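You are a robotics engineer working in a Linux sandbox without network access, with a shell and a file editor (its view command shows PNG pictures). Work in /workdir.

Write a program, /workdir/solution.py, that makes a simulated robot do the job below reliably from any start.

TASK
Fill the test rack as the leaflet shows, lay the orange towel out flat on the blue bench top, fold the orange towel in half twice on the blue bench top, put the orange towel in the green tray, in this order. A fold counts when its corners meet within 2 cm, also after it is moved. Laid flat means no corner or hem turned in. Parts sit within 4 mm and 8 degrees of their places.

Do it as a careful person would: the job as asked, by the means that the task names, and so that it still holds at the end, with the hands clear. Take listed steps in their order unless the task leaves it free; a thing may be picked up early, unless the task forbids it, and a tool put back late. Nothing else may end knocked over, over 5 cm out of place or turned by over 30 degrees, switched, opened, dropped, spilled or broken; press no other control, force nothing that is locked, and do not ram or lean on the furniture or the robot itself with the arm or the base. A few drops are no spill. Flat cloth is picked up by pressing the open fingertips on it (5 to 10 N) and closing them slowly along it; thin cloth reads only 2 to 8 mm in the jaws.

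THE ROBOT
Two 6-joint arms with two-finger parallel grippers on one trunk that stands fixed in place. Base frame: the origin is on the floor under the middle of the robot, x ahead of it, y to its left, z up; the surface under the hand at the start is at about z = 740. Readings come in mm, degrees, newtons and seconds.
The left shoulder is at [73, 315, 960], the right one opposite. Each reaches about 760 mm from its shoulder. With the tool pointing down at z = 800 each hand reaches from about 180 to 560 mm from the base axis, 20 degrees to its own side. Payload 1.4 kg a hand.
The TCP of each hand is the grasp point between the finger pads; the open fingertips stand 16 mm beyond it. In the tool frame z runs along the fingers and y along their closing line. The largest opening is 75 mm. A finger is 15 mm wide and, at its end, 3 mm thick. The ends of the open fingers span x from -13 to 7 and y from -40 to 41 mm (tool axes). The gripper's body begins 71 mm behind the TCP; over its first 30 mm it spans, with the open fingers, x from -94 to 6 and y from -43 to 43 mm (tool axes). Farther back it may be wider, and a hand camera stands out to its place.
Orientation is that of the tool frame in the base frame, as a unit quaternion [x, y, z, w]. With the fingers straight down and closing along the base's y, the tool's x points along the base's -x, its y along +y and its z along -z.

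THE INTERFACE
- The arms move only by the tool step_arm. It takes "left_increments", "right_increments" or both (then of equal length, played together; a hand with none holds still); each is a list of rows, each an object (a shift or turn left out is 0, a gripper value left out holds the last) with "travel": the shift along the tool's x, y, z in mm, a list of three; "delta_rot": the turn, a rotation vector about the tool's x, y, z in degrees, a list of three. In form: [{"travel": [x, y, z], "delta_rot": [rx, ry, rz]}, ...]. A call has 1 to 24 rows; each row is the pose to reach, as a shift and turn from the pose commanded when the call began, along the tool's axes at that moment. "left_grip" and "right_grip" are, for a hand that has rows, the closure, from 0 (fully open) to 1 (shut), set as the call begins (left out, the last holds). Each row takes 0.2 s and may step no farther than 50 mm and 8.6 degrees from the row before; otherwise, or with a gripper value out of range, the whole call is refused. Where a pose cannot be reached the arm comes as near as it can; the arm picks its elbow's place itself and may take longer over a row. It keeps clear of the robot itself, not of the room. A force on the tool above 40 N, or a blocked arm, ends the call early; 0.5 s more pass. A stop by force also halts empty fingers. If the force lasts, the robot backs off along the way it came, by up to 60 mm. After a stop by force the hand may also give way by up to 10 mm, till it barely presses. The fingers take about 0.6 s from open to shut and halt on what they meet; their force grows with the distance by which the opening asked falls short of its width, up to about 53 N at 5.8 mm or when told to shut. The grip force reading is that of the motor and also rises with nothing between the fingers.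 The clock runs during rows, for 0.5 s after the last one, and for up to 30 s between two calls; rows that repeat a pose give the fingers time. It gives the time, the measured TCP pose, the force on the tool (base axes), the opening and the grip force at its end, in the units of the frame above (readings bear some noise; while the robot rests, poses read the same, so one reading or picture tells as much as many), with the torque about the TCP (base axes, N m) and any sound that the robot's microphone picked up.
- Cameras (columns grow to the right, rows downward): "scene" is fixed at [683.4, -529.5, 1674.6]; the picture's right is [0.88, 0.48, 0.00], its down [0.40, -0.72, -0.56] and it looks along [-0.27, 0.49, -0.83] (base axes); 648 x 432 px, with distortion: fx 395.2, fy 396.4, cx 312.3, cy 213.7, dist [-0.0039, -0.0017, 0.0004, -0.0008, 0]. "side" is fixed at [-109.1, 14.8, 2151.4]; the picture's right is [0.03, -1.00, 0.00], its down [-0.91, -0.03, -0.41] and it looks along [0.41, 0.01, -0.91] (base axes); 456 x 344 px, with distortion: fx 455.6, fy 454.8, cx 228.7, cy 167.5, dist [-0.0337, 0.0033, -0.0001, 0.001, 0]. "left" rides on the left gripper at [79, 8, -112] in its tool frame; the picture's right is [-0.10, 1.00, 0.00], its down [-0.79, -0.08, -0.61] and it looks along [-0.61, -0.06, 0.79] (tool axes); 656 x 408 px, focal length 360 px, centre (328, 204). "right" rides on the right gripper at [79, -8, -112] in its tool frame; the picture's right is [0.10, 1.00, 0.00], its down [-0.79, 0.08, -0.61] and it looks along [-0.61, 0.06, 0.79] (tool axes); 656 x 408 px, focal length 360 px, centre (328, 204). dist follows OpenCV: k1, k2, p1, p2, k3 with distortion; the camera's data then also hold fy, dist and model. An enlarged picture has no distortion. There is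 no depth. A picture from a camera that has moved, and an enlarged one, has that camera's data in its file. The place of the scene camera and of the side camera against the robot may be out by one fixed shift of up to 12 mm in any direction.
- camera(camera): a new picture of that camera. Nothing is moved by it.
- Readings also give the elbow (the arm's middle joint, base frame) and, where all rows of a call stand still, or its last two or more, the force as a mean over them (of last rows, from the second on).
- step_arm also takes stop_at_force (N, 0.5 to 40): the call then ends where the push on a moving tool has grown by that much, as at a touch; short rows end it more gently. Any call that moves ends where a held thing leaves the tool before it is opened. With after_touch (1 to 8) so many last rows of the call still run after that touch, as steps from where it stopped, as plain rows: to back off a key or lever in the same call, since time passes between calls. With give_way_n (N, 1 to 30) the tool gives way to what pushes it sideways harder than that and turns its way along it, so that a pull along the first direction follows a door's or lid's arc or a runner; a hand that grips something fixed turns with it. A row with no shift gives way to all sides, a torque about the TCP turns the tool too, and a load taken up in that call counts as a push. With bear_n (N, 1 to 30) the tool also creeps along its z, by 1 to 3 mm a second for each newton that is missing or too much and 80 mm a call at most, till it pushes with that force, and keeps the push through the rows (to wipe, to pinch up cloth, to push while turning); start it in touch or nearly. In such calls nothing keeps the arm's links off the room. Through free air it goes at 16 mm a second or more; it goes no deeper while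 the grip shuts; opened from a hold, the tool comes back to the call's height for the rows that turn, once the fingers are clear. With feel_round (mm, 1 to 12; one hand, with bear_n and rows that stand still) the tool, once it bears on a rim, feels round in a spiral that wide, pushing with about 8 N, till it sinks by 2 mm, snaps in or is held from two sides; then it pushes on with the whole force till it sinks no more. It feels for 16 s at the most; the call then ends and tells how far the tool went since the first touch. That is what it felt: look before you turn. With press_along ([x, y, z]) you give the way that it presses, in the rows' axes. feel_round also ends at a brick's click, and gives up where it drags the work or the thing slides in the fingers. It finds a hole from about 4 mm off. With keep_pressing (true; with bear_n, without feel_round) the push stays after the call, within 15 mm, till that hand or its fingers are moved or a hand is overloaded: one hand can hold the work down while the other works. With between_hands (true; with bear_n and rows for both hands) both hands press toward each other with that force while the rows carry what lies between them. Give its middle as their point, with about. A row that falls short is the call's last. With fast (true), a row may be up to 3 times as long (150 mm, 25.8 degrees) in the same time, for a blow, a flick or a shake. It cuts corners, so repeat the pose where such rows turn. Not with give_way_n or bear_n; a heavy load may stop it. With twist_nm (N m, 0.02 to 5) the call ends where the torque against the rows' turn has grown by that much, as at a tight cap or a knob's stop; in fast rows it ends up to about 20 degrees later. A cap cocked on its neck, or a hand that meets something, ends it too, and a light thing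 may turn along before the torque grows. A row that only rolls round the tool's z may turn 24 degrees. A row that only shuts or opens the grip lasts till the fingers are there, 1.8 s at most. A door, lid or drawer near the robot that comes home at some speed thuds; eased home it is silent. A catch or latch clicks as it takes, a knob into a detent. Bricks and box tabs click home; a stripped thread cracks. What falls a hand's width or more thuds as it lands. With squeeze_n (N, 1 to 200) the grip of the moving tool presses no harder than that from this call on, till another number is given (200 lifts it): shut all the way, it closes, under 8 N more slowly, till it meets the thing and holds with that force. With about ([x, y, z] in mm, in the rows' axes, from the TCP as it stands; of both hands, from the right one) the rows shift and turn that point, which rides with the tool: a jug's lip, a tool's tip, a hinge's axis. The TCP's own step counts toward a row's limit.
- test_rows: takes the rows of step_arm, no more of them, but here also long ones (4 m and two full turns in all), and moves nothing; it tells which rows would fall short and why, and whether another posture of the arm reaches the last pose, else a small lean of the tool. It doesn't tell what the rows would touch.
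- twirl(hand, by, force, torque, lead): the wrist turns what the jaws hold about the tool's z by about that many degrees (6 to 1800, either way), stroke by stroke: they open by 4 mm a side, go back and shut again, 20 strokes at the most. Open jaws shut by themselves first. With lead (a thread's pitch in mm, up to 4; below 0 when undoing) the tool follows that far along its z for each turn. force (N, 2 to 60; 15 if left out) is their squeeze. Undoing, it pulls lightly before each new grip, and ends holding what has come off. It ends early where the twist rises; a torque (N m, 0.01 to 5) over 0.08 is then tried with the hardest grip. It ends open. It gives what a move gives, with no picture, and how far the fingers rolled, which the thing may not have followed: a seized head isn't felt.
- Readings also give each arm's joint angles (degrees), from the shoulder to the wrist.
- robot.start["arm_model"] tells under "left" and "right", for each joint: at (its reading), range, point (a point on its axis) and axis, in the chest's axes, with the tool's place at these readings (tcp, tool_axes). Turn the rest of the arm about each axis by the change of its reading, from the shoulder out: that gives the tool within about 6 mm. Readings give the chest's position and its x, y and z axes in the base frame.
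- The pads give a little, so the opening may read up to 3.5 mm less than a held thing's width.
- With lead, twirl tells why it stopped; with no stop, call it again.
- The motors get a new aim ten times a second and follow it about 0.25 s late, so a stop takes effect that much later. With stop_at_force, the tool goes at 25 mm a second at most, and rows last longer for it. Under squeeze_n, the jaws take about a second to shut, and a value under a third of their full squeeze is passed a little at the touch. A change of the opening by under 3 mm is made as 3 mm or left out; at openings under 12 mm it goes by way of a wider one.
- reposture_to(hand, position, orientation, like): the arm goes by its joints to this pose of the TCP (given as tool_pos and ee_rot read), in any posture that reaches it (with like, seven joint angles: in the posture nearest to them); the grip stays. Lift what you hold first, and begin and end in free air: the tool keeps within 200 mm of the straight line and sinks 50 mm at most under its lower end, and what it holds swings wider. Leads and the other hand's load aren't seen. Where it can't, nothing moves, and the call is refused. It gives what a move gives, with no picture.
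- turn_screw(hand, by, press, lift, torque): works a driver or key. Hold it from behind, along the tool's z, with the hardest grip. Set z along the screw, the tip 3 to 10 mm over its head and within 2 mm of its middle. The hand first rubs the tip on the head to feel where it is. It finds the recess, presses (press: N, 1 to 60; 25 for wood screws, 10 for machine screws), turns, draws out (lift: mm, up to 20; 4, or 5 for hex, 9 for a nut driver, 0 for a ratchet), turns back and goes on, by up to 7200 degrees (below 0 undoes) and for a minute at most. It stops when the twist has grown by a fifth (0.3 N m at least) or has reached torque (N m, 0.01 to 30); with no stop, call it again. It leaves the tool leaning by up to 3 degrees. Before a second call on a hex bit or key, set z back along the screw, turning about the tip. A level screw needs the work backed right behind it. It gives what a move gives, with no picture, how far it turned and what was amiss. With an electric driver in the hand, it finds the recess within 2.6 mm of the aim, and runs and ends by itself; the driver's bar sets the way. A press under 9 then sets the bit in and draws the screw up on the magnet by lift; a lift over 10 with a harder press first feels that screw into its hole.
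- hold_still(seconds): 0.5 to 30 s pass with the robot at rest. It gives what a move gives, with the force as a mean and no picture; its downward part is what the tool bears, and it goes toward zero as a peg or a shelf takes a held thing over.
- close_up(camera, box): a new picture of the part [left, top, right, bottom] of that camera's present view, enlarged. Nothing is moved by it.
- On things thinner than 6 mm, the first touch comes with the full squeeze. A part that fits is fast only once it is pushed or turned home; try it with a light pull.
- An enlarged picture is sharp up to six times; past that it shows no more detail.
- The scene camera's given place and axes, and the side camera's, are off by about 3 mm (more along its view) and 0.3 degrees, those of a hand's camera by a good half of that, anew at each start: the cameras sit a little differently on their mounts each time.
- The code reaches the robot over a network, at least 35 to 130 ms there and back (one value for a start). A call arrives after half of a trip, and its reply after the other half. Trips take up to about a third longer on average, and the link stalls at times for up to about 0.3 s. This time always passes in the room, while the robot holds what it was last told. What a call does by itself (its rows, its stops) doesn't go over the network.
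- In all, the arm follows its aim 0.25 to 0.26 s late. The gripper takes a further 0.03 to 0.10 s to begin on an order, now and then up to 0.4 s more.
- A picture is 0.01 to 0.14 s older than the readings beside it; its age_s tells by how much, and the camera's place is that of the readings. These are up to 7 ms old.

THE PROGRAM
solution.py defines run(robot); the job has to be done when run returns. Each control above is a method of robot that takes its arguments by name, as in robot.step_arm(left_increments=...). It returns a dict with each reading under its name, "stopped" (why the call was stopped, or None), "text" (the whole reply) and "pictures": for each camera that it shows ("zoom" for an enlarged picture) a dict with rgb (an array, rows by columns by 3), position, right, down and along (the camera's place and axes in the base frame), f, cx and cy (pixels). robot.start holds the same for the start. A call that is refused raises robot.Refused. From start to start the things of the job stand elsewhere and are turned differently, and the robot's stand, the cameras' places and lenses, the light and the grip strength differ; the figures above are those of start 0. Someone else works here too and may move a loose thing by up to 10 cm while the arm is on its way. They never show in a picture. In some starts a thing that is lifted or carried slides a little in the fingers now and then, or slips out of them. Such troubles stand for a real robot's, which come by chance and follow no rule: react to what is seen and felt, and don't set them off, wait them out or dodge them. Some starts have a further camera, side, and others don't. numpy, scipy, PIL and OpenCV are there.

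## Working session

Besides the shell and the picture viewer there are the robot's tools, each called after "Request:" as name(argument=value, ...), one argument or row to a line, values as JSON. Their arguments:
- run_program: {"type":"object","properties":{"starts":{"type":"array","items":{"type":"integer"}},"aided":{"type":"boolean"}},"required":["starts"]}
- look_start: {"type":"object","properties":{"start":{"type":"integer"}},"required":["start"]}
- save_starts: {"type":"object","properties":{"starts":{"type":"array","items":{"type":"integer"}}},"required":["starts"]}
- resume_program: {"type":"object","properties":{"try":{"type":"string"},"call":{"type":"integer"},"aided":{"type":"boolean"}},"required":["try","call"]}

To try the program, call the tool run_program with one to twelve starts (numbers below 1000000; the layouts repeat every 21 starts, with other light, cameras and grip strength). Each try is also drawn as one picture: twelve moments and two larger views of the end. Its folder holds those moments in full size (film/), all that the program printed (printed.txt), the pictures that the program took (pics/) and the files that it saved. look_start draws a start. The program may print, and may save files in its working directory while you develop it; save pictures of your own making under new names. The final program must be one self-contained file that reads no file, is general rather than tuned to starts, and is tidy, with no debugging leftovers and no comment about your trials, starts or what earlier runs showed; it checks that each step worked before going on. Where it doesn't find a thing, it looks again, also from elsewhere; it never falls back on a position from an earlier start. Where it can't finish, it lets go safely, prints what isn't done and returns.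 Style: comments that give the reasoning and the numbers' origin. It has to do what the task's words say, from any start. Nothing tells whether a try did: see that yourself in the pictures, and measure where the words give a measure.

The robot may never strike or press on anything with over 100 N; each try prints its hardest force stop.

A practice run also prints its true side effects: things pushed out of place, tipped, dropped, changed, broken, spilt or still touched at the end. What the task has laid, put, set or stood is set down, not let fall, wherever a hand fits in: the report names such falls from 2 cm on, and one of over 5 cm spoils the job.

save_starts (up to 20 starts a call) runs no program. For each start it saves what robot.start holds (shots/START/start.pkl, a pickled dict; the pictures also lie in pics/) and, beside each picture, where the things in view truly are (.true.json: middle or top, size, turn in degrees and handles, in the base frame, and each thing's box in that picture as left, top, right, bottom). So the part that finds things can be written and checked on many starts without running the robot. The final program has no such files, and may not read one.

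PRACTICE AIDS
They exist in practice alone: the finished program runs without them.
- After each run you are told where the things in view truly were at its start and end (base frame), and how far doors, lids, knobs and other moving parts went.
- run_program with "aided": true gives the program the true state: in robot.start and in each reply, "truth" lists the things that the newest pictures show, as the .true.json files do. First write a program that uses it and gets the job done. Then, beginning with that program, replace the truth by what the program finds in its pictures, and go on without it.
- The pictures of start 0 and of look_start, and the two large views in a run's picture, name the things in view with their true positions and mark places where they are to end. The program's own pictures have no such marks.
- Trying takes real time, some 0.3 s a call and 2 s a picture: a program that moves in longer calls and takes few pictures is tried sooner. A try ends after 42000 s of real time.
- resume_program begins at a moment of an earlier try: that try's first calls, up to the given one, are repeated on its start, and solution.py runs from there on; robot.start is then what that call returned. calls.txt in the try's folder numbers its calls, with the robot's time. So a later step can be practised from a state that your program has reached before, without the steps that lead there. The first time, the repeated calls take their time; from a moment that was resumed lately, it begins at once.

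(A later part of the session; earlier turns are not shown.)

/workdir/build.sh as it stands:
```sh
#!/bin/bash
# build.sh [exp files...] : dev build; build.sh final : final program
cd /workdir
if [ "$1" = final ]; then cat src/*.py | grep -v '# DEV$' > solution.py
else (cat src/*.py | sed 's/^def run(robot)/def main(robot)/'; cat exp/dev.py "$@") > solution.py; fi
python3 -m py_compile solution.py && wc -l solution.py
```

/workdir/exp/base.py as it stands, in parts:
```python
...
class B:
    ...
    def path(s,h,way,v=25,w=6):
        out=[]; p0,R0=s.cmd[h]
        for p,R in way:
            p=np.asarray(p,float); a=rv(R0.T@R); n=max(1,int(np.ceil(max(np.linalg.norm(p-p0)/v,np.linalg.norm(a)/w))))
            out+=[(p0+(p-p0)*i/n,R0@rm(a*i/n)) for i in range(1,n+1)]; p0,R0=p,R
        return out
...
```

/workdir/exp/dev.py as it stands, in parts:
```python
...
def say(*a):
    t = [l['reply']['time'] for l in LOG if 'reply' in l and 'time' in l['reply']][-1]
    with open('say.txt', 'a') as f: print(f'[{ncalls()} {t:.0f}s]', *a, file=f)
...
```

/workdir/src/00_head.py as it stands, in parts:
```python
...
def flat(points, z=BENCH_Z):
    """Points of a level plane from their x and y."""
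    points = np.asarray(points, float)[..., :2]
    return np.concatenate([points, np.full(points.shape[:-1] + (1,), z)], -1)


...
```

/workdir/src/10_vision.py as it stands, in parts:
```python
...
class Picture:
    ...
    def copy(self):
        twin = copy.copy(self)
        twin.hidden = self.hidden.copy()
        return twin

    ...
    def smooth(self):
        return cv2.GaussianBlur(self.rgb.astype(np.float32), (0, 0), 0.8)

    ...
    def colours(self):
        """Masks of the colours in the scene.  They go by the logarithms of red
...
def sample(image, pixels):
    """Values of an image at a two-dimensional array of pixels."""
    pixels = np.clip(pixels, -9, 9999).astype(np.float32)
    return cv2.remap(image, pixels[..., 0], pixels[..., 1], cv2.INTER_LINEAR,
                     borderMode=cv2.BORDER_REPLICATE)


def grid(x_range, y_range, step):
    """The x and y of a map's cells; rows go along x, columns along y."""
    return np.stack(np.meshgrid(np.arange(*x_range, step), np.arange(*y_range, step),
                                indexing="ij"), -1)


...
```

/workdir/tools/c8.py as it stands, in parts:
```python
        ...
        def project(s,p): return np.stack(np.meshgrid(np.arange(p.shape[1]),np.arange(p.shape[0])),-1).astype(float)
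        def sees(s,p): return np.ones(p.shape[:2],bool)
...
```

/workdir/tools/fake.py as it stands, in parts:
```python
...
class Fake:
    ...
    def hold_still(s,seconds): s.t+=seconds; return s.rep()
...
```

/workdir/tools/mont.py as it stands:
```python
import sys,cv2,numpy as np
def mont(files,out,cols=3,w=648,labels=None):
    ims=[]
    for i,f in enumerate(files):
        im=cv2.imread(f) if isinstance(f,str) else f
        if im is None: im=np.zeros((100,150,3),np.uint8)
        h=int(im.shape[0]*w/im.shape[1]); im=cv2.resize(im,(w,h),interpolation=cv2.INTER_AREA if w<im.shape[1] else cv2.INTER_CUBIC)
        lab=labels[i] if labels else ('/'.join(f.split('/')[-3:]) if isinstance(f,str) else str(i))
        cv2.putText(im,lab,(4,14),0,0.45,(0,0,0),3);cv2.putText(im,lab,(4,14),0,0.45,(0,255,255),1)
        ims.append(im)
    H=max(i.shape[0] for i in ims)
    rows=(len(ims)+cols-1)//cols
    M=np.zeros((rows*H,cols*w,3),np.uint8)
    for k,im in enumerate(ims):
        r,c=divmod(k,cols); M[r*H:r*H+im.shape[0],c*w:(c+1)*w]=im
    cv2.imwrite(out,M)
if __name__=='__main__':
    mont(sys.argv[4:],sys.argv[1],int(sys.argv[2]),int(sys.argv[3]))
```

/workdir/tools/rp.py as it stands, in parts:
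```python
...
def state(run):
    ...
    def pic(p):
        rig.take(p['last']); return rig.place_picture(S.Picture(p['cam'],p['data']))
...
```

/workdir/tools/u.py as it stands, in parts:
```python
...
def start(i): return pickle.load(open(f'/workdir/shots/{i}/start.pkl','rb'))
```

```bash
cd /workdir; ls tools runs runs/011* | head -80; cat tools/d5.py tools/rp.py tools/c8.py tools/lg.py; cat tools/fake.py
```

```text
runs:
003_start0
004_start0
005_start0
005_start14
005_start3
005_start4
006_start1
006_start13
006_start17
006_start2
006_start24
006_start30
006_start5
006_start8
007_start1
008_start0
008_start2
009_start1
009_start10
009_start11
009_start12
009_start13
009_start3
009_start4
009_start5
009_start6
009_start7
009_start8
009_start9
010_start0
010_start1
010_start10
010_start13
010_start3
010_start5
010_start7
010_start9
011_start0
011_start1
011_start11
011_start13
011_start15
011_start18
011_start19
011_start2
011_start3
011_start5
011_start7
011_start9

runs/011_start0:
calls.txt
film
film.png
log.pkl
pics
printed.txt
say.txt
solution.py

runs/011_start1:
calls.txt
film
film.png
log.pkl
pics
printed.txt
say.txt
solution.py

runs/011_start11:
calls.txt
film
film.png
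log.pkl
pics
printed.txt
say.txt
solution.py
import sys; sys.path.insert(0,'/workdir/tools')
from rp import *
ims=[];lab=[]
def top(S,q,c,h=260,v=300,k=1.5):
    G=S.grid((c[0]-h,c[0]+h),(c[1]-v,c[1]+v),k)[::-1,::-1]
    return S.sample(q.rgb,q.project(S.flat(G,745)))[:,:,::-1].copy()
for s in sys.argv[1].split(','):
    run='011_start'+s; S,L,rig,P,pic,_=state(run); T=open(f'runs/{run}/say.txt').read()
    c=np.array(re.findall(r'place \[([^\]]*)\]',T)[0].split(),float)
    for n in re.findall(r'\[(\d+) \d+s\] tips',T):
        n=int(n); a=[p for p in P if p['n']<=n and p['cam']=='left'][-1]
        b=[p for p in P if p['n']>n and p['tag']=='snap-flat']
        if not b: continue
        ims+=[top(S,pic(a),c+[0,20,0],190),top(S,pic(b[0]),c+[0,20,0],190)]; lab+=[f'{s} {n}',f'-> {b[0]["n"]}']
mont(ims,'v/p.png',6,300,lab)
# rp.py: replay helpers. state(run) -> S, L, rig (calibrated as in the run)
import sys,time; sys.path.insert(0,'/workdir/tools')
from lm import *
import cv2
def state(run):
    S=load(); L=log(run,S); rig=S.Rig(Replay(L))
    errs=[l for l in open(f'/workdir/runs/{run}/say.txt') if '] rack [' in l][0]
    v=[np.array(x.split(),float) for x in re.findall(r'\[([^\]]*)\]',errs)[1:]]
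    for a,x in zip(rig.arms.values(),v[1:]): a.set_errors(x)
    P=pics(L); w={'left':75,'right':75}; k=0
    for l in L:
        if 'reply' in l and 'left_grip_width' in l['reply']: w={h:l['reply'][h+'_grip_width'] for h in w}; last=l['reply']
        if l.get('call') in('camera','close_up') and 'reply' in l: P[k]['w']=w; P[k]['last']=last; k+=1
    def pic(p):
        rig.take(p['last']); return rig.place_picture(S.Picture(p['cam'],p['data']))
    for p in P:
        if p['cam'] not in S.BENCH_TINTS and 'close' not in p['tag'] and p['data']['f']<600: pic(p).colours
    return S,L,rig,P,pic,v[0]
from rp import *
# kinematic dry run of exp/t2 with synthetic outlines
from fake import Fake
import traceback
for s,variant in [(int(a.split(':')[0]),a.split(':')[1]) for a in sys.argv[1:]]:
    S,L,rig,P,pic,r=state(f'009_start{s}'); b=S.Bench(rig); b.rack=(r,S.rot_z(0))
    n=int(re.findall(r'\[(\d+) \d+s\] items',open(f'runs/009_start{s}/say.txt').read())[0])
    for p in P:
        if p['n']<=n and p['data']['f']<600: b.note_furniture(pic(p))
    b.place_leaflet(); place=S.work_place(b); print('==',s,place,b.tray.mean(0))
    b.racked={hole:S.Item(kind,(S.flat(hole,-22),np.eye(3))) for kind,hole in S.STEPS}
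    o0=S.Outline(b).add(pic([p for p in P if p['cam']=='scene'][0])); print('tips',o0.tips())
    f=Fake(s,S); rig.robot=f; S.say=S.note=lambda *a,**k:None; S.tw=lambda:dict(own_corners=np.zeros((4,3)))
    for h in S.SIDE: rig.jump(h,S.PARKED[h])
    S.holds_cloth=lambda a:True; cur=[o0.border]; real=S.Outline.add
    class Pic:
        def project(s,p): return np.stack(np.meshgrid(np.arange(p.shape[1]),np.arange(p.shape[0])),-1).astype(float)
        def sees(s,p): return np.ones(p.shape[:2],bool)
    def add(self,_):
        m=cv2.fillPoly(np.zeros(S.PLAN.shape[:2],np.float32),[np.int32((np.array(cur[0])[:,:2]-S.PLAN[0,0])[:,::-1]/2)],1); p=Pic(); p.colours=dict(orange=m,bench=1-m,green=0*m); return real(self,p)
    S.Outline.add=add; rig.look=lambda *a:None
    def show(tag): print('  ',tag,[(np.int32(S.fingertips_of(a.goal)).tolist(),round(np.degrees(np.arccos(min(1,-a.goal[1][2,2]))))) for a in rig.arms.values()],round(S.arms_apart({h:a.goal for h,a in rig.arms.items()})),[round(b.room(h,a.goal,0)) for h,a in rig.arms.items()])
    def rect(c,a,d): return c[:2]+np.array([(-1,-1),(1,-1),(1,1),(-1,1)])*[a/2,d/2]
    stage=[0]
    def snap(tag):
        show(tag); l,rr=[S.fingertips_of(a.goal)[:2] for a in rig.arms.values()]
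        if tag=='laid':
            stage[0]+=1
            if stage[0]==1: cur[0]=l+np.array([(0,20),(70,-380),(0,-450),(-70,-380)])
            if stage[0]==2: cur[0]=rr+np.array([(0,-20),(0,450),(-230,300),(-160,220),(-230,140)])
            if stage[0]>=3: cur[0]=rect(place,280,400)
    S.snap=snap; oldp=S.pinch
    def pinch(*a): g=oldp(*a); show('pinch'); return g
    S.pinch=pinch; S.DEV.update(shake=True,place=place); S.DROP=2; X,Y=S.X,S.Y
    S.FIRST=(lambda tips: min(tips[:3], key=lambda p: p[0]-p[1])) if variant[0]=='a' else (lambda tips: min(tips[:3], key=lambda p: p[1]))
    try:
        S.open_up(b,place,S.see_towel(b,['left'])); S.lay_flat(b,place,-X)
        o=S.see_towel(b,['left','right']); r,sides=o.rectangle(); print(r[0],S.heading(r[1][:,0]),sides)
        for h,sd in S.SIDE.items(): S.pinch_corner(b,h,o,S.placed(r,S.flat(sides/2*[1,sd],0))[:2],180)
        S.lay_flat(b,place,X); [b.park(h) for h in S.SIDE]
        S.fold1(b,r,sides,'mid' if variant[0]=='a' else 'corner'); [b.park(h) for h in S.SIDE]
        S.fold2(b,(place+(10 if variant[0]=='a' else -70)*X,np.eye(3)),np.array([140,400]),'mid' if variant[0]=='a' else 'end',1); [b.park(h) for h in S.SIDE]
        for k in ('spine','ends','corners','side'):
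            S.R.choice=lambda c:k if 'spine' in c else c[0]; print(k)
            S.transfer(b,(place+[10,30,0] if variant[0]=='a' else place+[-70,-100,0],np.eye(3)),np.array([140,200]),1 if variant[0]=='a' else -1,1 if variant[0]=='a' else -1)
    except Exception: print(traceback.format_exc()[-700:])
    print(f.t)
import sys,pickle,re,numpy as np
sys.path.insert(0,'/workdir/tools')
from fake import load
np.set_printoptions(precision=1,suppress=True,linewidth=200)
class U(pickle.Unpickler):
    def find_class(s,m,n):
        if m in('<run_path>','sol','__main__'): return getattr(U.S,n)
        return super().find_class(m,n)
def log(run,S=None):
    U.S=S; return U(open(f'/workdir/runs/{run}/log.pkl','rb')).load()
def extra(r): return [l for l in r['text'].split('\n') if not re.match(r'(time|left_|right_|chest|taken|right joints|left joints|truth)',l)]
class Done(BaseException): pass
class Replay:
    class Refused(Exception): pass
    def __init__(s,L,stop=10**9):
        s.C=[l for l in L if 'call' in l]; s.start=s.C[0]['reply']; s.k=0; s.stop=stop
    def __getattr__(s,name):
        def f(**k):
            s.k+=1
            if s.k>=len(s.C) or s.k>s.stop: raise Done('end')
            c=s.C[s.k]
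            if c['call']!=name: raise Done(f"diverged at {s.k}: {name} vs {c['call']}")
            if 'refused' in c: raise s.Refused(c['refused'])
            return c['reply']
        return f
def aims(L,S):
    "yields (entry, aim poses after call, rows)"
    from scipy.spatial.transform import Rotation as Ro
    aim={}
    for l in L:
        rows={}
        if l.get('call')=='reposture_to' and 'reply' in l: a=l['args']; aim[a['hand']]=(np.array(a['position']),Ro.from_quat(a['orientation']).as_matrix())
        if l.get('call')=='step_arm' and 'reply' in l:
            for h in ('left','right'):
                if h+'_increments' in l['args'] and h in aim:
                    rows[h]=[aim[h]]+[S.compose(aim[h],(np.array(r['travel']),S.turn(r['delta_rot']))) for r in l['args'][h+'_increments']]; aim[h]=rows[h][-1]
        yield l,dict(aim),rows
def readq(S,r,h):
    from scipy.spatial.transform import Rotation as Ro
    return S.joints_for(h,(np.array(r[h+'_tool_pos']),Ro.from_quat(r[h+'_ee_rot']).as_matrix()))
# smoke test: fake.py START  (kinematic robot, stale pictures)
import sys,os,importlib.util,numpy as np
sys.path.insert(0,'/workdir/tools')
import u
from scipy.spatial.transform import Rotation as Ro
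def load(path='/workdir/solution.py'):
    spec=importlib.util.spec_from_file_location('sol',path); S=importlib.util.module_from_spec(spec); spec.loader.exec_module(S); return S
class Fake:
    class Refused(Exception): pass
    def __init__(s,i,S):
        s.S=S; s.start=u.start(i); s.start['truth']=u.truth(i); s.t=0; s.n=0
        s.p={h:(np.array(s.start[h+'_tool_pos']),Ro.from_quat(s.start[h+'_ee_rot']).as_matrix()) for h in ('left','right')}
        s.m={h:S.compose(S.inverse(s.p[h]),S.Picture(h,s.start['pictures'][h]).read_pose) for h in s.p}; s.w={h:75. for h in s.p}
    def rep(s):
        r=dict(time=s.t,stopped=None,text='',pictures={})
        for h,(p,R) in s.p.items(): r.update({h+'_tool_pos':p.tolist(),h+'_ee_rot':Ro.from_matrix(R).as_quat().tolist(),h+'_grip_width':s.w[h],h+'_ft_force':[0,0,0],h+'_gripper_force':0})
        return r
    def reposture_to(s,hand,position,orientation,like=None):
        s.p[hand]=(np.array(position),Ro.from_quat(orientation).as_matrix()); s.t+=1.5; return s.rep()
    def step_arm(s,**k):
        for h in s.p:
            rows=k.get(h+'_increments')
            if not rows: continue
            assert 1<=len(rows)<=24; p0,R0=s.p[h]; a,b=np.zeros(3),np.eye(3)
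            for r in rows:
                t,R=np.array(r['travel']),Ro.from_rotvec(r['delta_rot'],degrees=True).as_matrix()
                assert np.linalg.norm(t-a)<=50 and np.degrees(Ro.from_matrix(R@b.T).magnitude())<=8.6; a,b=t,R
            s.p[h]=(p0+R0@a,R0@b); n=len(rows)
            if h+'_grip' in k: assert 0<=k[h+'_grip']<=1; s.w[h]=75*(1-k[h+'_grip'])
        s.t+=.2*n+.6; return s.rep()
    def pic(s,c):
        d=dict(s.start['pictures'][c])
        if c in s.p:
            p,R=s.S.compose(s.p[c],s.m[c]); d.update(position=p,right=R[:,0],down=R[:,1],along=R[:,2])
        return d
    def camera(s,camera): return dict(pictures={camera:s.pic(camera)},text='')
    def close_up(s,camera,box): return dict(pictures={'zoom':s.pic(camera)},text='')
    def hold_still(s,seconds): s.t+=seconds; return s.rep()
if __name__=='__main__':
    S=load(); os.makedirs('/tmp/fake',exist_ok=True); os.chdir('/tmp/fake')
    if os.path.exists('say.txt'): os.remove('say.txt')
    f=Fake(int(sys.argv[1]),S); S.run(f); print('time',f.t,'calls',S.ncalls())
```

```bash
cd /workdir; python3 tools/d5.py 0,1,2,3,7,9,11,13,15,18,19 2>&1 | tail -3; cat tools/lm.py | head -40
```

```text
# lm.py run out cols w regex [first last]: montage of logged pictures, tagged by the note that follows
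import sys,re; sys.path.insert(0,'/workdir/tools')
from lg import *
from mont import mont
def pics(L):
    n=-1; out=[]
    for i,l in enumerate(L):
        if 'reply' in l: n+=1
        if l.get('call') in('camera','close_up') and 'reply' in l:
            nx=L[i+1] if i+1<len(L) else {}
            out.append(dict(n=n,cam=l['args']['camera'],tag=nx.get('note',''),note=nx,data=list(l['reply']['pictures'].values())[0],truth=l['reply'].get('truth')))
    return out
if __name__=='__main__':
    P=[]
    for run in sys.argv[1].split(','):
        lo,hi=(int(sys.argv[6]),int(sys.argv[7])) if len(sys.argv)>6 else (0,10**6)
        P+=[dict(p,run=run[4:]) for p in pics(log(run,load())) if re.search(sys.argv[5],p['tag']+':'+p['cam']) and lo<=p['n']<=hi]
    mont([p['data']['rgb'][:,:,::-1].copy() for p in P],sys.argv[2],int(sys.argv[3]),int(sys.argv[4]),[f"{p['run']} {p['n']} {p['tag']}:{p['cam']}" for p in P])
```

View /workdir/v/p.png

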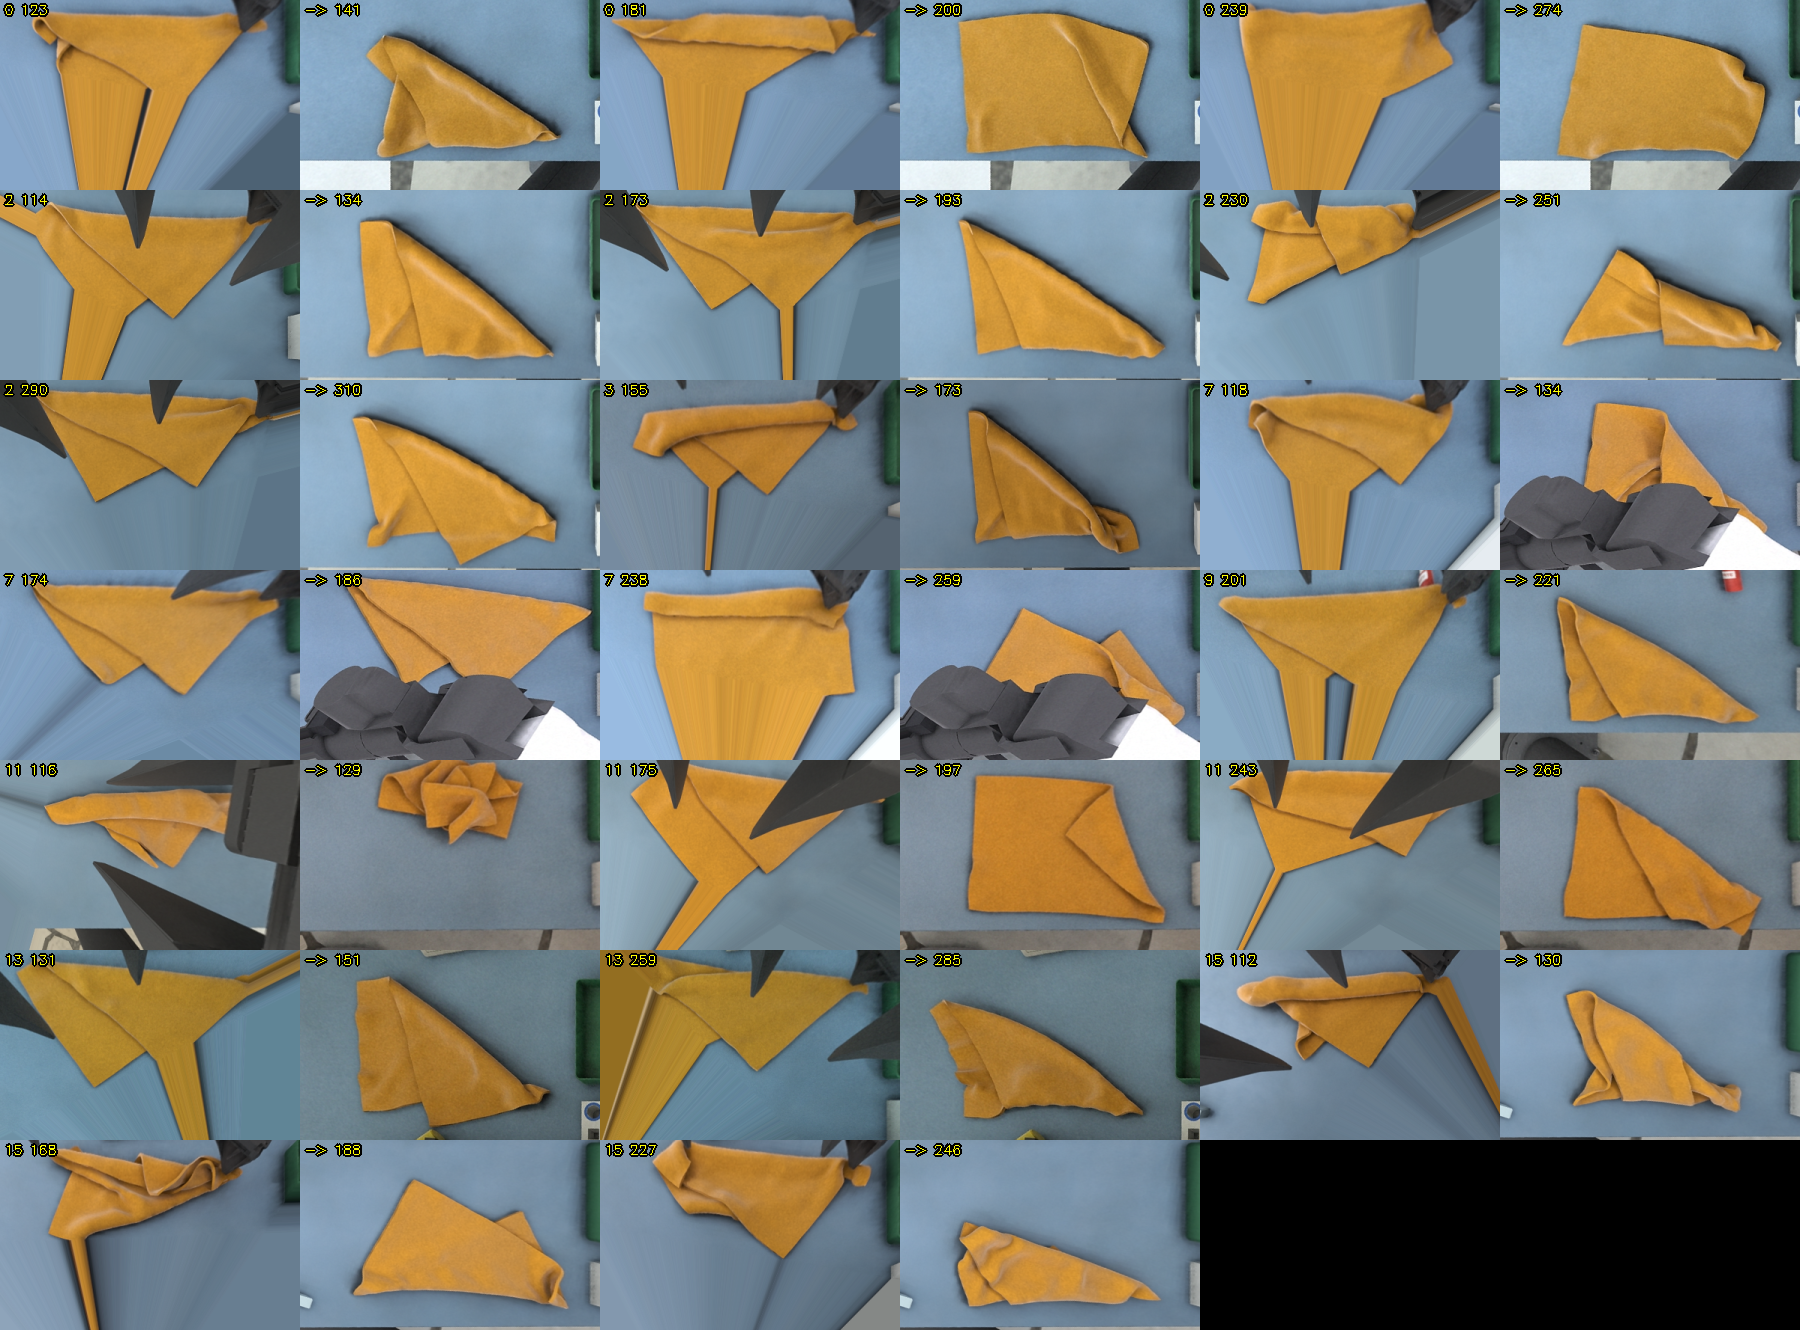

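```bash
cd /workdir; cat > solution.py <<'E'
import time, os
def run(robot):
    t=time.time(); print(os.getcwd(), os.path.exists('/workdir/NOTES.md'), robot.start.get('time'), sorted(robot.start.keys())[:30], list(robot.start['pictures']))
    robot.hold_still(seconds=8); print(round(t)%10000, round(time.time())%10000)
E
head -8 runs/011_start0/calls.txt
```

```text
1 1.1 s reposture_to
2 3.0 s reposture_to
3 3.0 s camera
4 3.1 s close_up
5 3.2 s camera
6 3.2 s close_up
7 3.4 s camera
8 3.4 s close_up
```

Request:
resume_program(
  try="011_start0",
  call=2,
  aided=true,
)

```text
start 0: the program ran to its end; ended at 12 s after 1 calls; force stops 0; side effects: none; picture: runs/012_start0/film.png
truly, at the start (base frame, mm): acidity test bottle middle [392.0, 314.0, 776.0], turned -128.0 degrees; sample vial middle [426.0, 520.0, 770.0], turned -171.0 degrees; ammonia test bottle middle [397.0, 372.0, 776.0], turned 100.0 degrees; sample vial middle [285.0, 208.0, 770.0], turned -103.0 degrees; nitrite test bottle middle [321.0, 422.0, 776.0], turned -164.0 degrees; sample vial middle [501.0, 118.0, 770.0], turned 124.0 degrees; sample cup middle [360.0, 111.0, 765.0], turned 174.0 degrees; orange towel middle [586.0, 337.0, 762.0], its own corners [[588.0, 374.0, 743.0], [655.0, 268.0, 744.0], [582.0, 230.0, 769.0], [496.0, 429.0, 743.0]], 29% lying open; blue bench top top [615.0, -10.0, 740.0], turned -90.0 degrees; green tray top [530.0, -350.0, 744.0], turned -90.0 degrees; test rack middle [345.0, -330.0, 754.0], turned -90.0 degrees
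truly, at the end (base frame, mm): acidity test bottle middle [392.0, 314.0, 776.0], turned -128.0 degrees; sample vial middle [426.0, 520.0, 770.0], turned -171.0 degrees; ammonia test bottle middle [397.0, 372.0, 776.0], turned 100.0 degrees; sample vial middle [285.0, 208.0, 770.0], turned -103.0 degrees; nitrite test bottle middle [321.0, 422.0, 776.0], turned -164.0 degrees; sample vial middle [501.0, 118.0, 770.0], turned 124.0 degrees; sample cup middle [360.0, 111.0, 765.0], turned 174.0 degrees; orange towel middle [586.0, 337.0, 762.0], its own corners [[588.0, 374.0, 743.0], [655.0, 268.0, 744.0], [582.0, 230.0, 769.0], [496.0, 429.0, 743.0]], 29% lying open; blue bench top top [615.0, -10.0, 740.0], turned -90.0 degrees; green tray top [530.0, -350.0, 744.0], turned -90.0 degrees; test rack middle [345.0, -330.0, 754.0], turned -90.0 degrees; towel tray middle [530.0, -350.0, 755.0], turned -90.0 degrees
/workdir/runs/012_start0 True 3.0 ['arm_model', 'chest axes', 'chest position', 'left_ee_rot', 'left_elbow', 'left_ft_force', 'left_grip_width', 'left_gripper_force', 'left_joint angles', 'left_moment', 'left_tool_pos', 'pictures', 'right_ee_rot', 'right_elbow', 'right_ft_force', 'right_grip_width', 'right_gripper_force', 'right_joint angles', 'right_moment', 'right_tool_pos', 'stopped', 'text', 'time', 'truth'] []
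4666 4676
```

Request:
resume_program(
  try="011_start2",
  call=2,
  aided=true,
)

```text
start 2: the program ran to its end; ended at 12 s after 1 calls; force stops 0; side effects: none; picture: runs/013_start2/film.png
truly, at the start (base frame, mm): acidity test bottle middle [346.0, 180.0, 776.0], turned 147.0 degrees; sample vial middle [256.0, 543.0, 770.0], turned -137.0 degrees; ammonia test bottle middle [334.0, 466.0, 776.0], turned -174.0 degrees; sample vial middle [322.0, 677.0, 770.0], turned 18.0 degrees; nitrite test bottle middle [279.0, 426.0, 776.0], turned 30.0 degrees; sample vial middle [295.0, 317.0, 770.0], turned 164.0 degrees; sample cup middle [356.0, 570.0, 765.0], turned 17.0 degrees; orange towel middle [499.0, 417.0, 762.0], its own corners [[495.0, 453.0, 743.0], [576.0, 357.0, 743.0], [509.0, 313.0, 776.0], [395.0, 492.0, 743.0]], 28% lying open; blue bench top top [565.0, 140.0, 740.0], turned -90.0 degrees; green tray top [480.0, -200.0, 744.0], turned -90.0 degrees; test rack middle [295.0, -180.0, 754.0], turned -90.0 degrees; towel tray middle [480.0, -200.0, 755.0], turned -90.0 degrees
truly, at the end (base frame, mm): acidity test bottle middle [346.0, 180.0, 776.0], turned 147.0 degrees; sample vial middle [256.0, 543.0, 770.0], turned -137.0 degrees; ammonia test bottle middle [334.0, 466.0, 776.0], turned -174.0 degrees; sample vial middle [322.0, 677.0, 770.0], turned 18.0 degrees; nitrite test bottle middle [279.0, 426.0, 776.0], turned 30.0 degrees; sample vial middle [295.0, 317.0, 770.0], turned 164.0 degrees; sample cup middle [356.0, 570.0, 765.0], turned 17.0 degrees; orange towel middle [499.0, 417.0, 762.0], its own corners [[495.0, 453.0, 743.0], [576.0, 357.0, 743.0], [509.0, 313.0, 776.0], [395.0,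 492.0, 743.0]], 28% lying open; blue bench top top [565.0, 140.0, 740.0], turned -90.0 degrees; green tray top [480.0, -200.0, 744.0], turned -90.0 degrees; test strip pack middle [280.0, -895.0, 756.0], turned -89.0 degrees; barley pellet pack middle [365.0, -895.0, 759.0], turned -89.0 degrees
/workdir/runs/013_start2 True 3.1 ['arm_model', 'chest axes', 'chest position', 'left_ee_rot', 'left_elbow', 'left_ft_force', 'left_grip_width', 'left_gripper_force', 'left_joint angles', 'left_moment', 'left_tool_pos', 'pictures', 'right_ee_rot', 'right_elbow', 'right_ft_force', 'right_grip_width', 'right_gripper_force', 'right_joint angles', 'right_moment', 'right_tool_pos', 'stopped', 'text', 'time', 'truth'] []
4715 4726
```

```bash
cd /workdir; cat tools/d6.py; python3 tools/d6.py 011 0,1,2,3,5,7,9,11,13,15,18,19 2>&1 | cut -c1-260 | head -70
```

```text
import sys; sys.path.insert(0,'/workdir/tools')
from rp import *
for s in sys.argv[2].split(','):
    run=sys.argv[1]+'_start'+s; S,L,rig,P,pic,_=state(run); T=open(f'runs/{run}/say.txt').read().split('\n')
    n=-1
    for l,aim,rows in aims(L,S):
        if 'reply' in l: n+=1
        if 'reply' in l and ('out of reach' in l['reply']['text'] or l['reply']['stopped']):
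            print(run,n,l['call'],[e[:230] for e in extra(l['reply'])][:1],{h:(np.int32(r[-1][0]).tolist(),np.int32(S.joints_for(h,r[-1])).tolist()) for h,r in rows.items()})
    for i,t in enumerate(T):
        if 'TROUBLE' in t and 'early' not in t: print(s,T[i-1][:110],'|',t[:80])
Traceback (most recent call last):
  File "/workdir/tools/d6.py", line 4, in <module>
    run=sys.argv[1]+'_start'+s; S,L,rig,P,pic,_=state(run); T=open(f'runs/{run}/say.txt').read().split('\n')
                                                ~~~~~^^^^^
  File "/workdir/tools/rp.py", line 6, in state
    S=load(); L=log(run,S); rig=S.Rig(Replay(L))
                                ^^^^^
AttributeError: module 'sol' has no attribute 'Rig'
```

```bash
cd /workdir; ./build.sh exp/t2.py; python3 tools/d6.py 011 0,1,2,3,5,7,9,11,13,15,18,19 2>&1 | cut -c1-300 | head -70
```

```text
2031 solution.py
1 [72 144s] place [495.  30. 740.] DROP 14 first 1 shake True | [76 149s] TROUBLE the left hand can't get at the towel's corner
1 [86 162s] RECT flat [683.8 339.8] -13 [194.7 229.2] fill 0.706 (array([126.7,  81.5, 218.7, 109.5]), np.False_ | [86 162s] TROUBLE the left hand can't get at the towel's corner
1 [108 206s] snap laid [[487, 203, 742], [461, 121, 744], [414, 367, 743], [458, 296, 743]] 0.35 w [5.6, 75.0] w | [115 218s] TROUBLE the towel's corner is not where it was
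1 [150 291s] snap laid [[471, 373, 755], [510, 358, 743], [499, 186, 743], [428, 161, 756]] 0.29 w [3.4, 75.0] w | [157 305s] TROUBLE the towel's corner is not where it was
011_start3 99 step_arm ["right hand out of reach, approached as far as the arm can: row 1 (row 1: the arm can't take that pose from this posture; short by 0.0 mm and 4.0 degrees)"] {'right': ([459, 91, 728], [39, 74, 44, 47, 29, 66])}
011_start3 218 step_arm ['left hand out of reach, approached as far as the arm can: row 6 (row 6: the arm would meet the other arm; short by 15.0 mm and 3.0 degrees)'] {'left': ([355, -25, 835], [-53, 35, 92, 38, 29, 61])}
011_start3 219 step_arm ['right hand out of reach, approached as far as the arm can: row 1 (row 1: the arm would meet the other arm; short by 2.0 mm and 6.0 degrees)'] {'right': ([514, -97, 803], [21, 65, 44, 64, 1, -21])}
011_start5 63 step_arm ['stops so far: 1'] {'left': ([447, 138, 772], [-22, 52, 76, 50, 0, 1])}
011_start7 179 step_arm ['stopped in row 5 (left hand): the held thing left the tool; the commanded pose is now the measured one'] {'left': ([459, 172, 788], [-16, 47, 80, 46, -1, 10])}
011_start7 196 step_arm ['stopped in row 5 (left hand): the held thing left the tool; the commanded pose is now the measured one'] {'left': ([440, 185, 786], [-15, 43, 88, 43, -1, 2])}
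011_start9 67 step_arm ['left hand out of reach, approached as far as the arm can: row 13 (row 13: joint 4 at its end (1 is at the shoulder); short by 12.0 mm and 2.0 degrees)'] {'left': ([516, 187, 871], [-13, 72, 14, 92, 0, 0])}
011_start9 108 step_arm ["left hand out of reach, approached as far as the arm can: row 1 (row 1: the arm can't take that pose from this posture; short by 0.0 mm and 3.0 degrees)"] {'left': ([582, 233, 788], [-10, 67, 43, 59, 0, -48])}
011_start9 156 step_arm ["left hand out of reach, approached as far as the arm can: row 1 (row 1: the arm can't take that pose from this posture; short by 0.0 mm and 3.0 degrees)"] {'left': ([582, 302, 788], [-3, 67, 42, 61, 0, -56])}
011_start9 254 step_arm ["left hand out of reach, approached as far as the arm can: row 1 (row 1: the arm can't take that pose from this posture; short by 0.0 mm and 3.0 degrees)"] {'left': ([582, 321, 786], [-1, 67, 43, 61, 0, -57])}
011_start11 122 step_arm ['stopped in row 10 (right hand): the held thing left the tool; the commanded pose is now the measured one'] {'left': ([578, 179, 1052], [-15, 41, 36, 65, 0, -28]), 'right': ([577, -119, 1048], [21, 39, 43, 56, -1, 23])}
011_start13 76 step_arm ["left hand out of reach, approached as far as the arm can: row 1 (row 1: the arm would meet the robot's body; short by 31.0 mm and 1.0 degrees)"] {'left': ([187, 233, 780], [-6, -10, 166, 21, -2, 94])}
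13 [169 354s] snap laid [[339, 596, 780], [303, 248, 743], [381, 239, 778], [345, 440, 743]] 0.45 w [4.5, 59.7] w | [176 366s] TROUBLE the towel's corner is not where it was
13 [200 415s] snap laid [[346, 593, 793], [317, 314, 743], [463, 194, 760], [334, 502, 743]] 0.44 w [6.9, 74.7] w | [207 427s] TROUBLE the towel's corner is not where it was
011_start18 112 step_arm ['left hand out of reach, approached as far as the arm can: row 13 (row 13: the arm would meet the other arm; short by 8.0 mm and 0.0 degrees)'] {'left': ([328, 38, 832], [-56, 22, 116, 26, 40, 66])}
011_start18 113 step_arm ['right hand out of reach, approached as far as the arm can: row 1 (row 1: the arm would meet the other arm; short by 8.0 mm and 7.0 degrees)'] {'right': ([516, 15, 789], [31, 71, 35, 56, 2, -30])}
011_start19 150 step_arm ['left hand out of reach, approached as far as the arm can: row 10 (row 10: the arm would meet the other arm; short by 7.0 mm and 2.0 degrees)'] {'left': ([427, 0, 859], [-33, 53, 55, 69, -2, 65])}
011_start19 151 step_arm ['right hand out of reach, approached as far as the arm can: row 1 (row 1: the arm would meet the other arm; short by 17.0 mm and 6.0 degrees)'] {'right': ([520, -93, 791], [22, 68, 39, 65, 0, -23])}
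19 [96 200s] snap laid [[367, 225, 748], [404, 366, 743], [396, 436, 792], [479, 177, 743]] 0.38 w [7.0, 75.1] wa | [103 213s] TROUBLE the towel's corner is not where it was
```

```bash
cd /workdir; cat > tools/h1.py <<'E'
from rp import *
from scipy import ndimage
ims=[];lab=[]
for s in sys.argv[1].split(','):
    run='011_start'+s; S,L,rig,P,pic,_=state(run); T=open(f'runs/{run}/say.txt').read()
    c=np.array(re.findall(r'place \[([^\]]*)\]',T)[0].split(),float)
    for n in re.findall(r'\[(\d+) \d+s\] tips',T)[:2]:
        n=int(n); a=[p for p in P if p['n']<=n and p['cam']=='left'][-1]
        b=[p for p in P if p['n']>n and p['tag']=='snap-flat']
        sc=[p for p in P if p['n']<=n and p['cam']=='scene'][-1]
        for q in [pic(a),pic(sc)]+[pic(x) for x in b[:1]]:
            G=S.grid((c[0]-190,c[0]+190),(c[1]-280,c[1]+320),2)[::-1,::-1]; px=q.project(S.flat(G,745))
            light=np.log(S.sample(q.smooth[...,0],px)+4); light=cv2.GaussianBlur(light,(0,0),0.8)
            o=(S.sample(q.colours['orange'],px)>.5)&q.sees(S.flat(G,745)); o=ndimage.binary_erosion(ndimage.binary_closing(o,iterations=2),iterations=2)
            bh=cv2.morphologyEx(light,cv2.MORPH_BLACKHAT,cv2.getStructuringElement(cv2.MORPH_ELLIPSE,(9,9)))
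            im=S.sample(q.rgb,px)[:,:,::-1].copy(); im[o&(bh>0.04)]=(255,0,0); im[o&(bh>0.08)]=(0,0,255); im[o&(bh>0.15)]=(0,0,0)
            ims.append(im); lab.append(f'{s} {n} {q.camera}')
mont(ims,'v/p.png',6,300,lab)
E
python3 tools/h1.py 0,2,3,7,9,11,13,15
```

```text
(no output)
```

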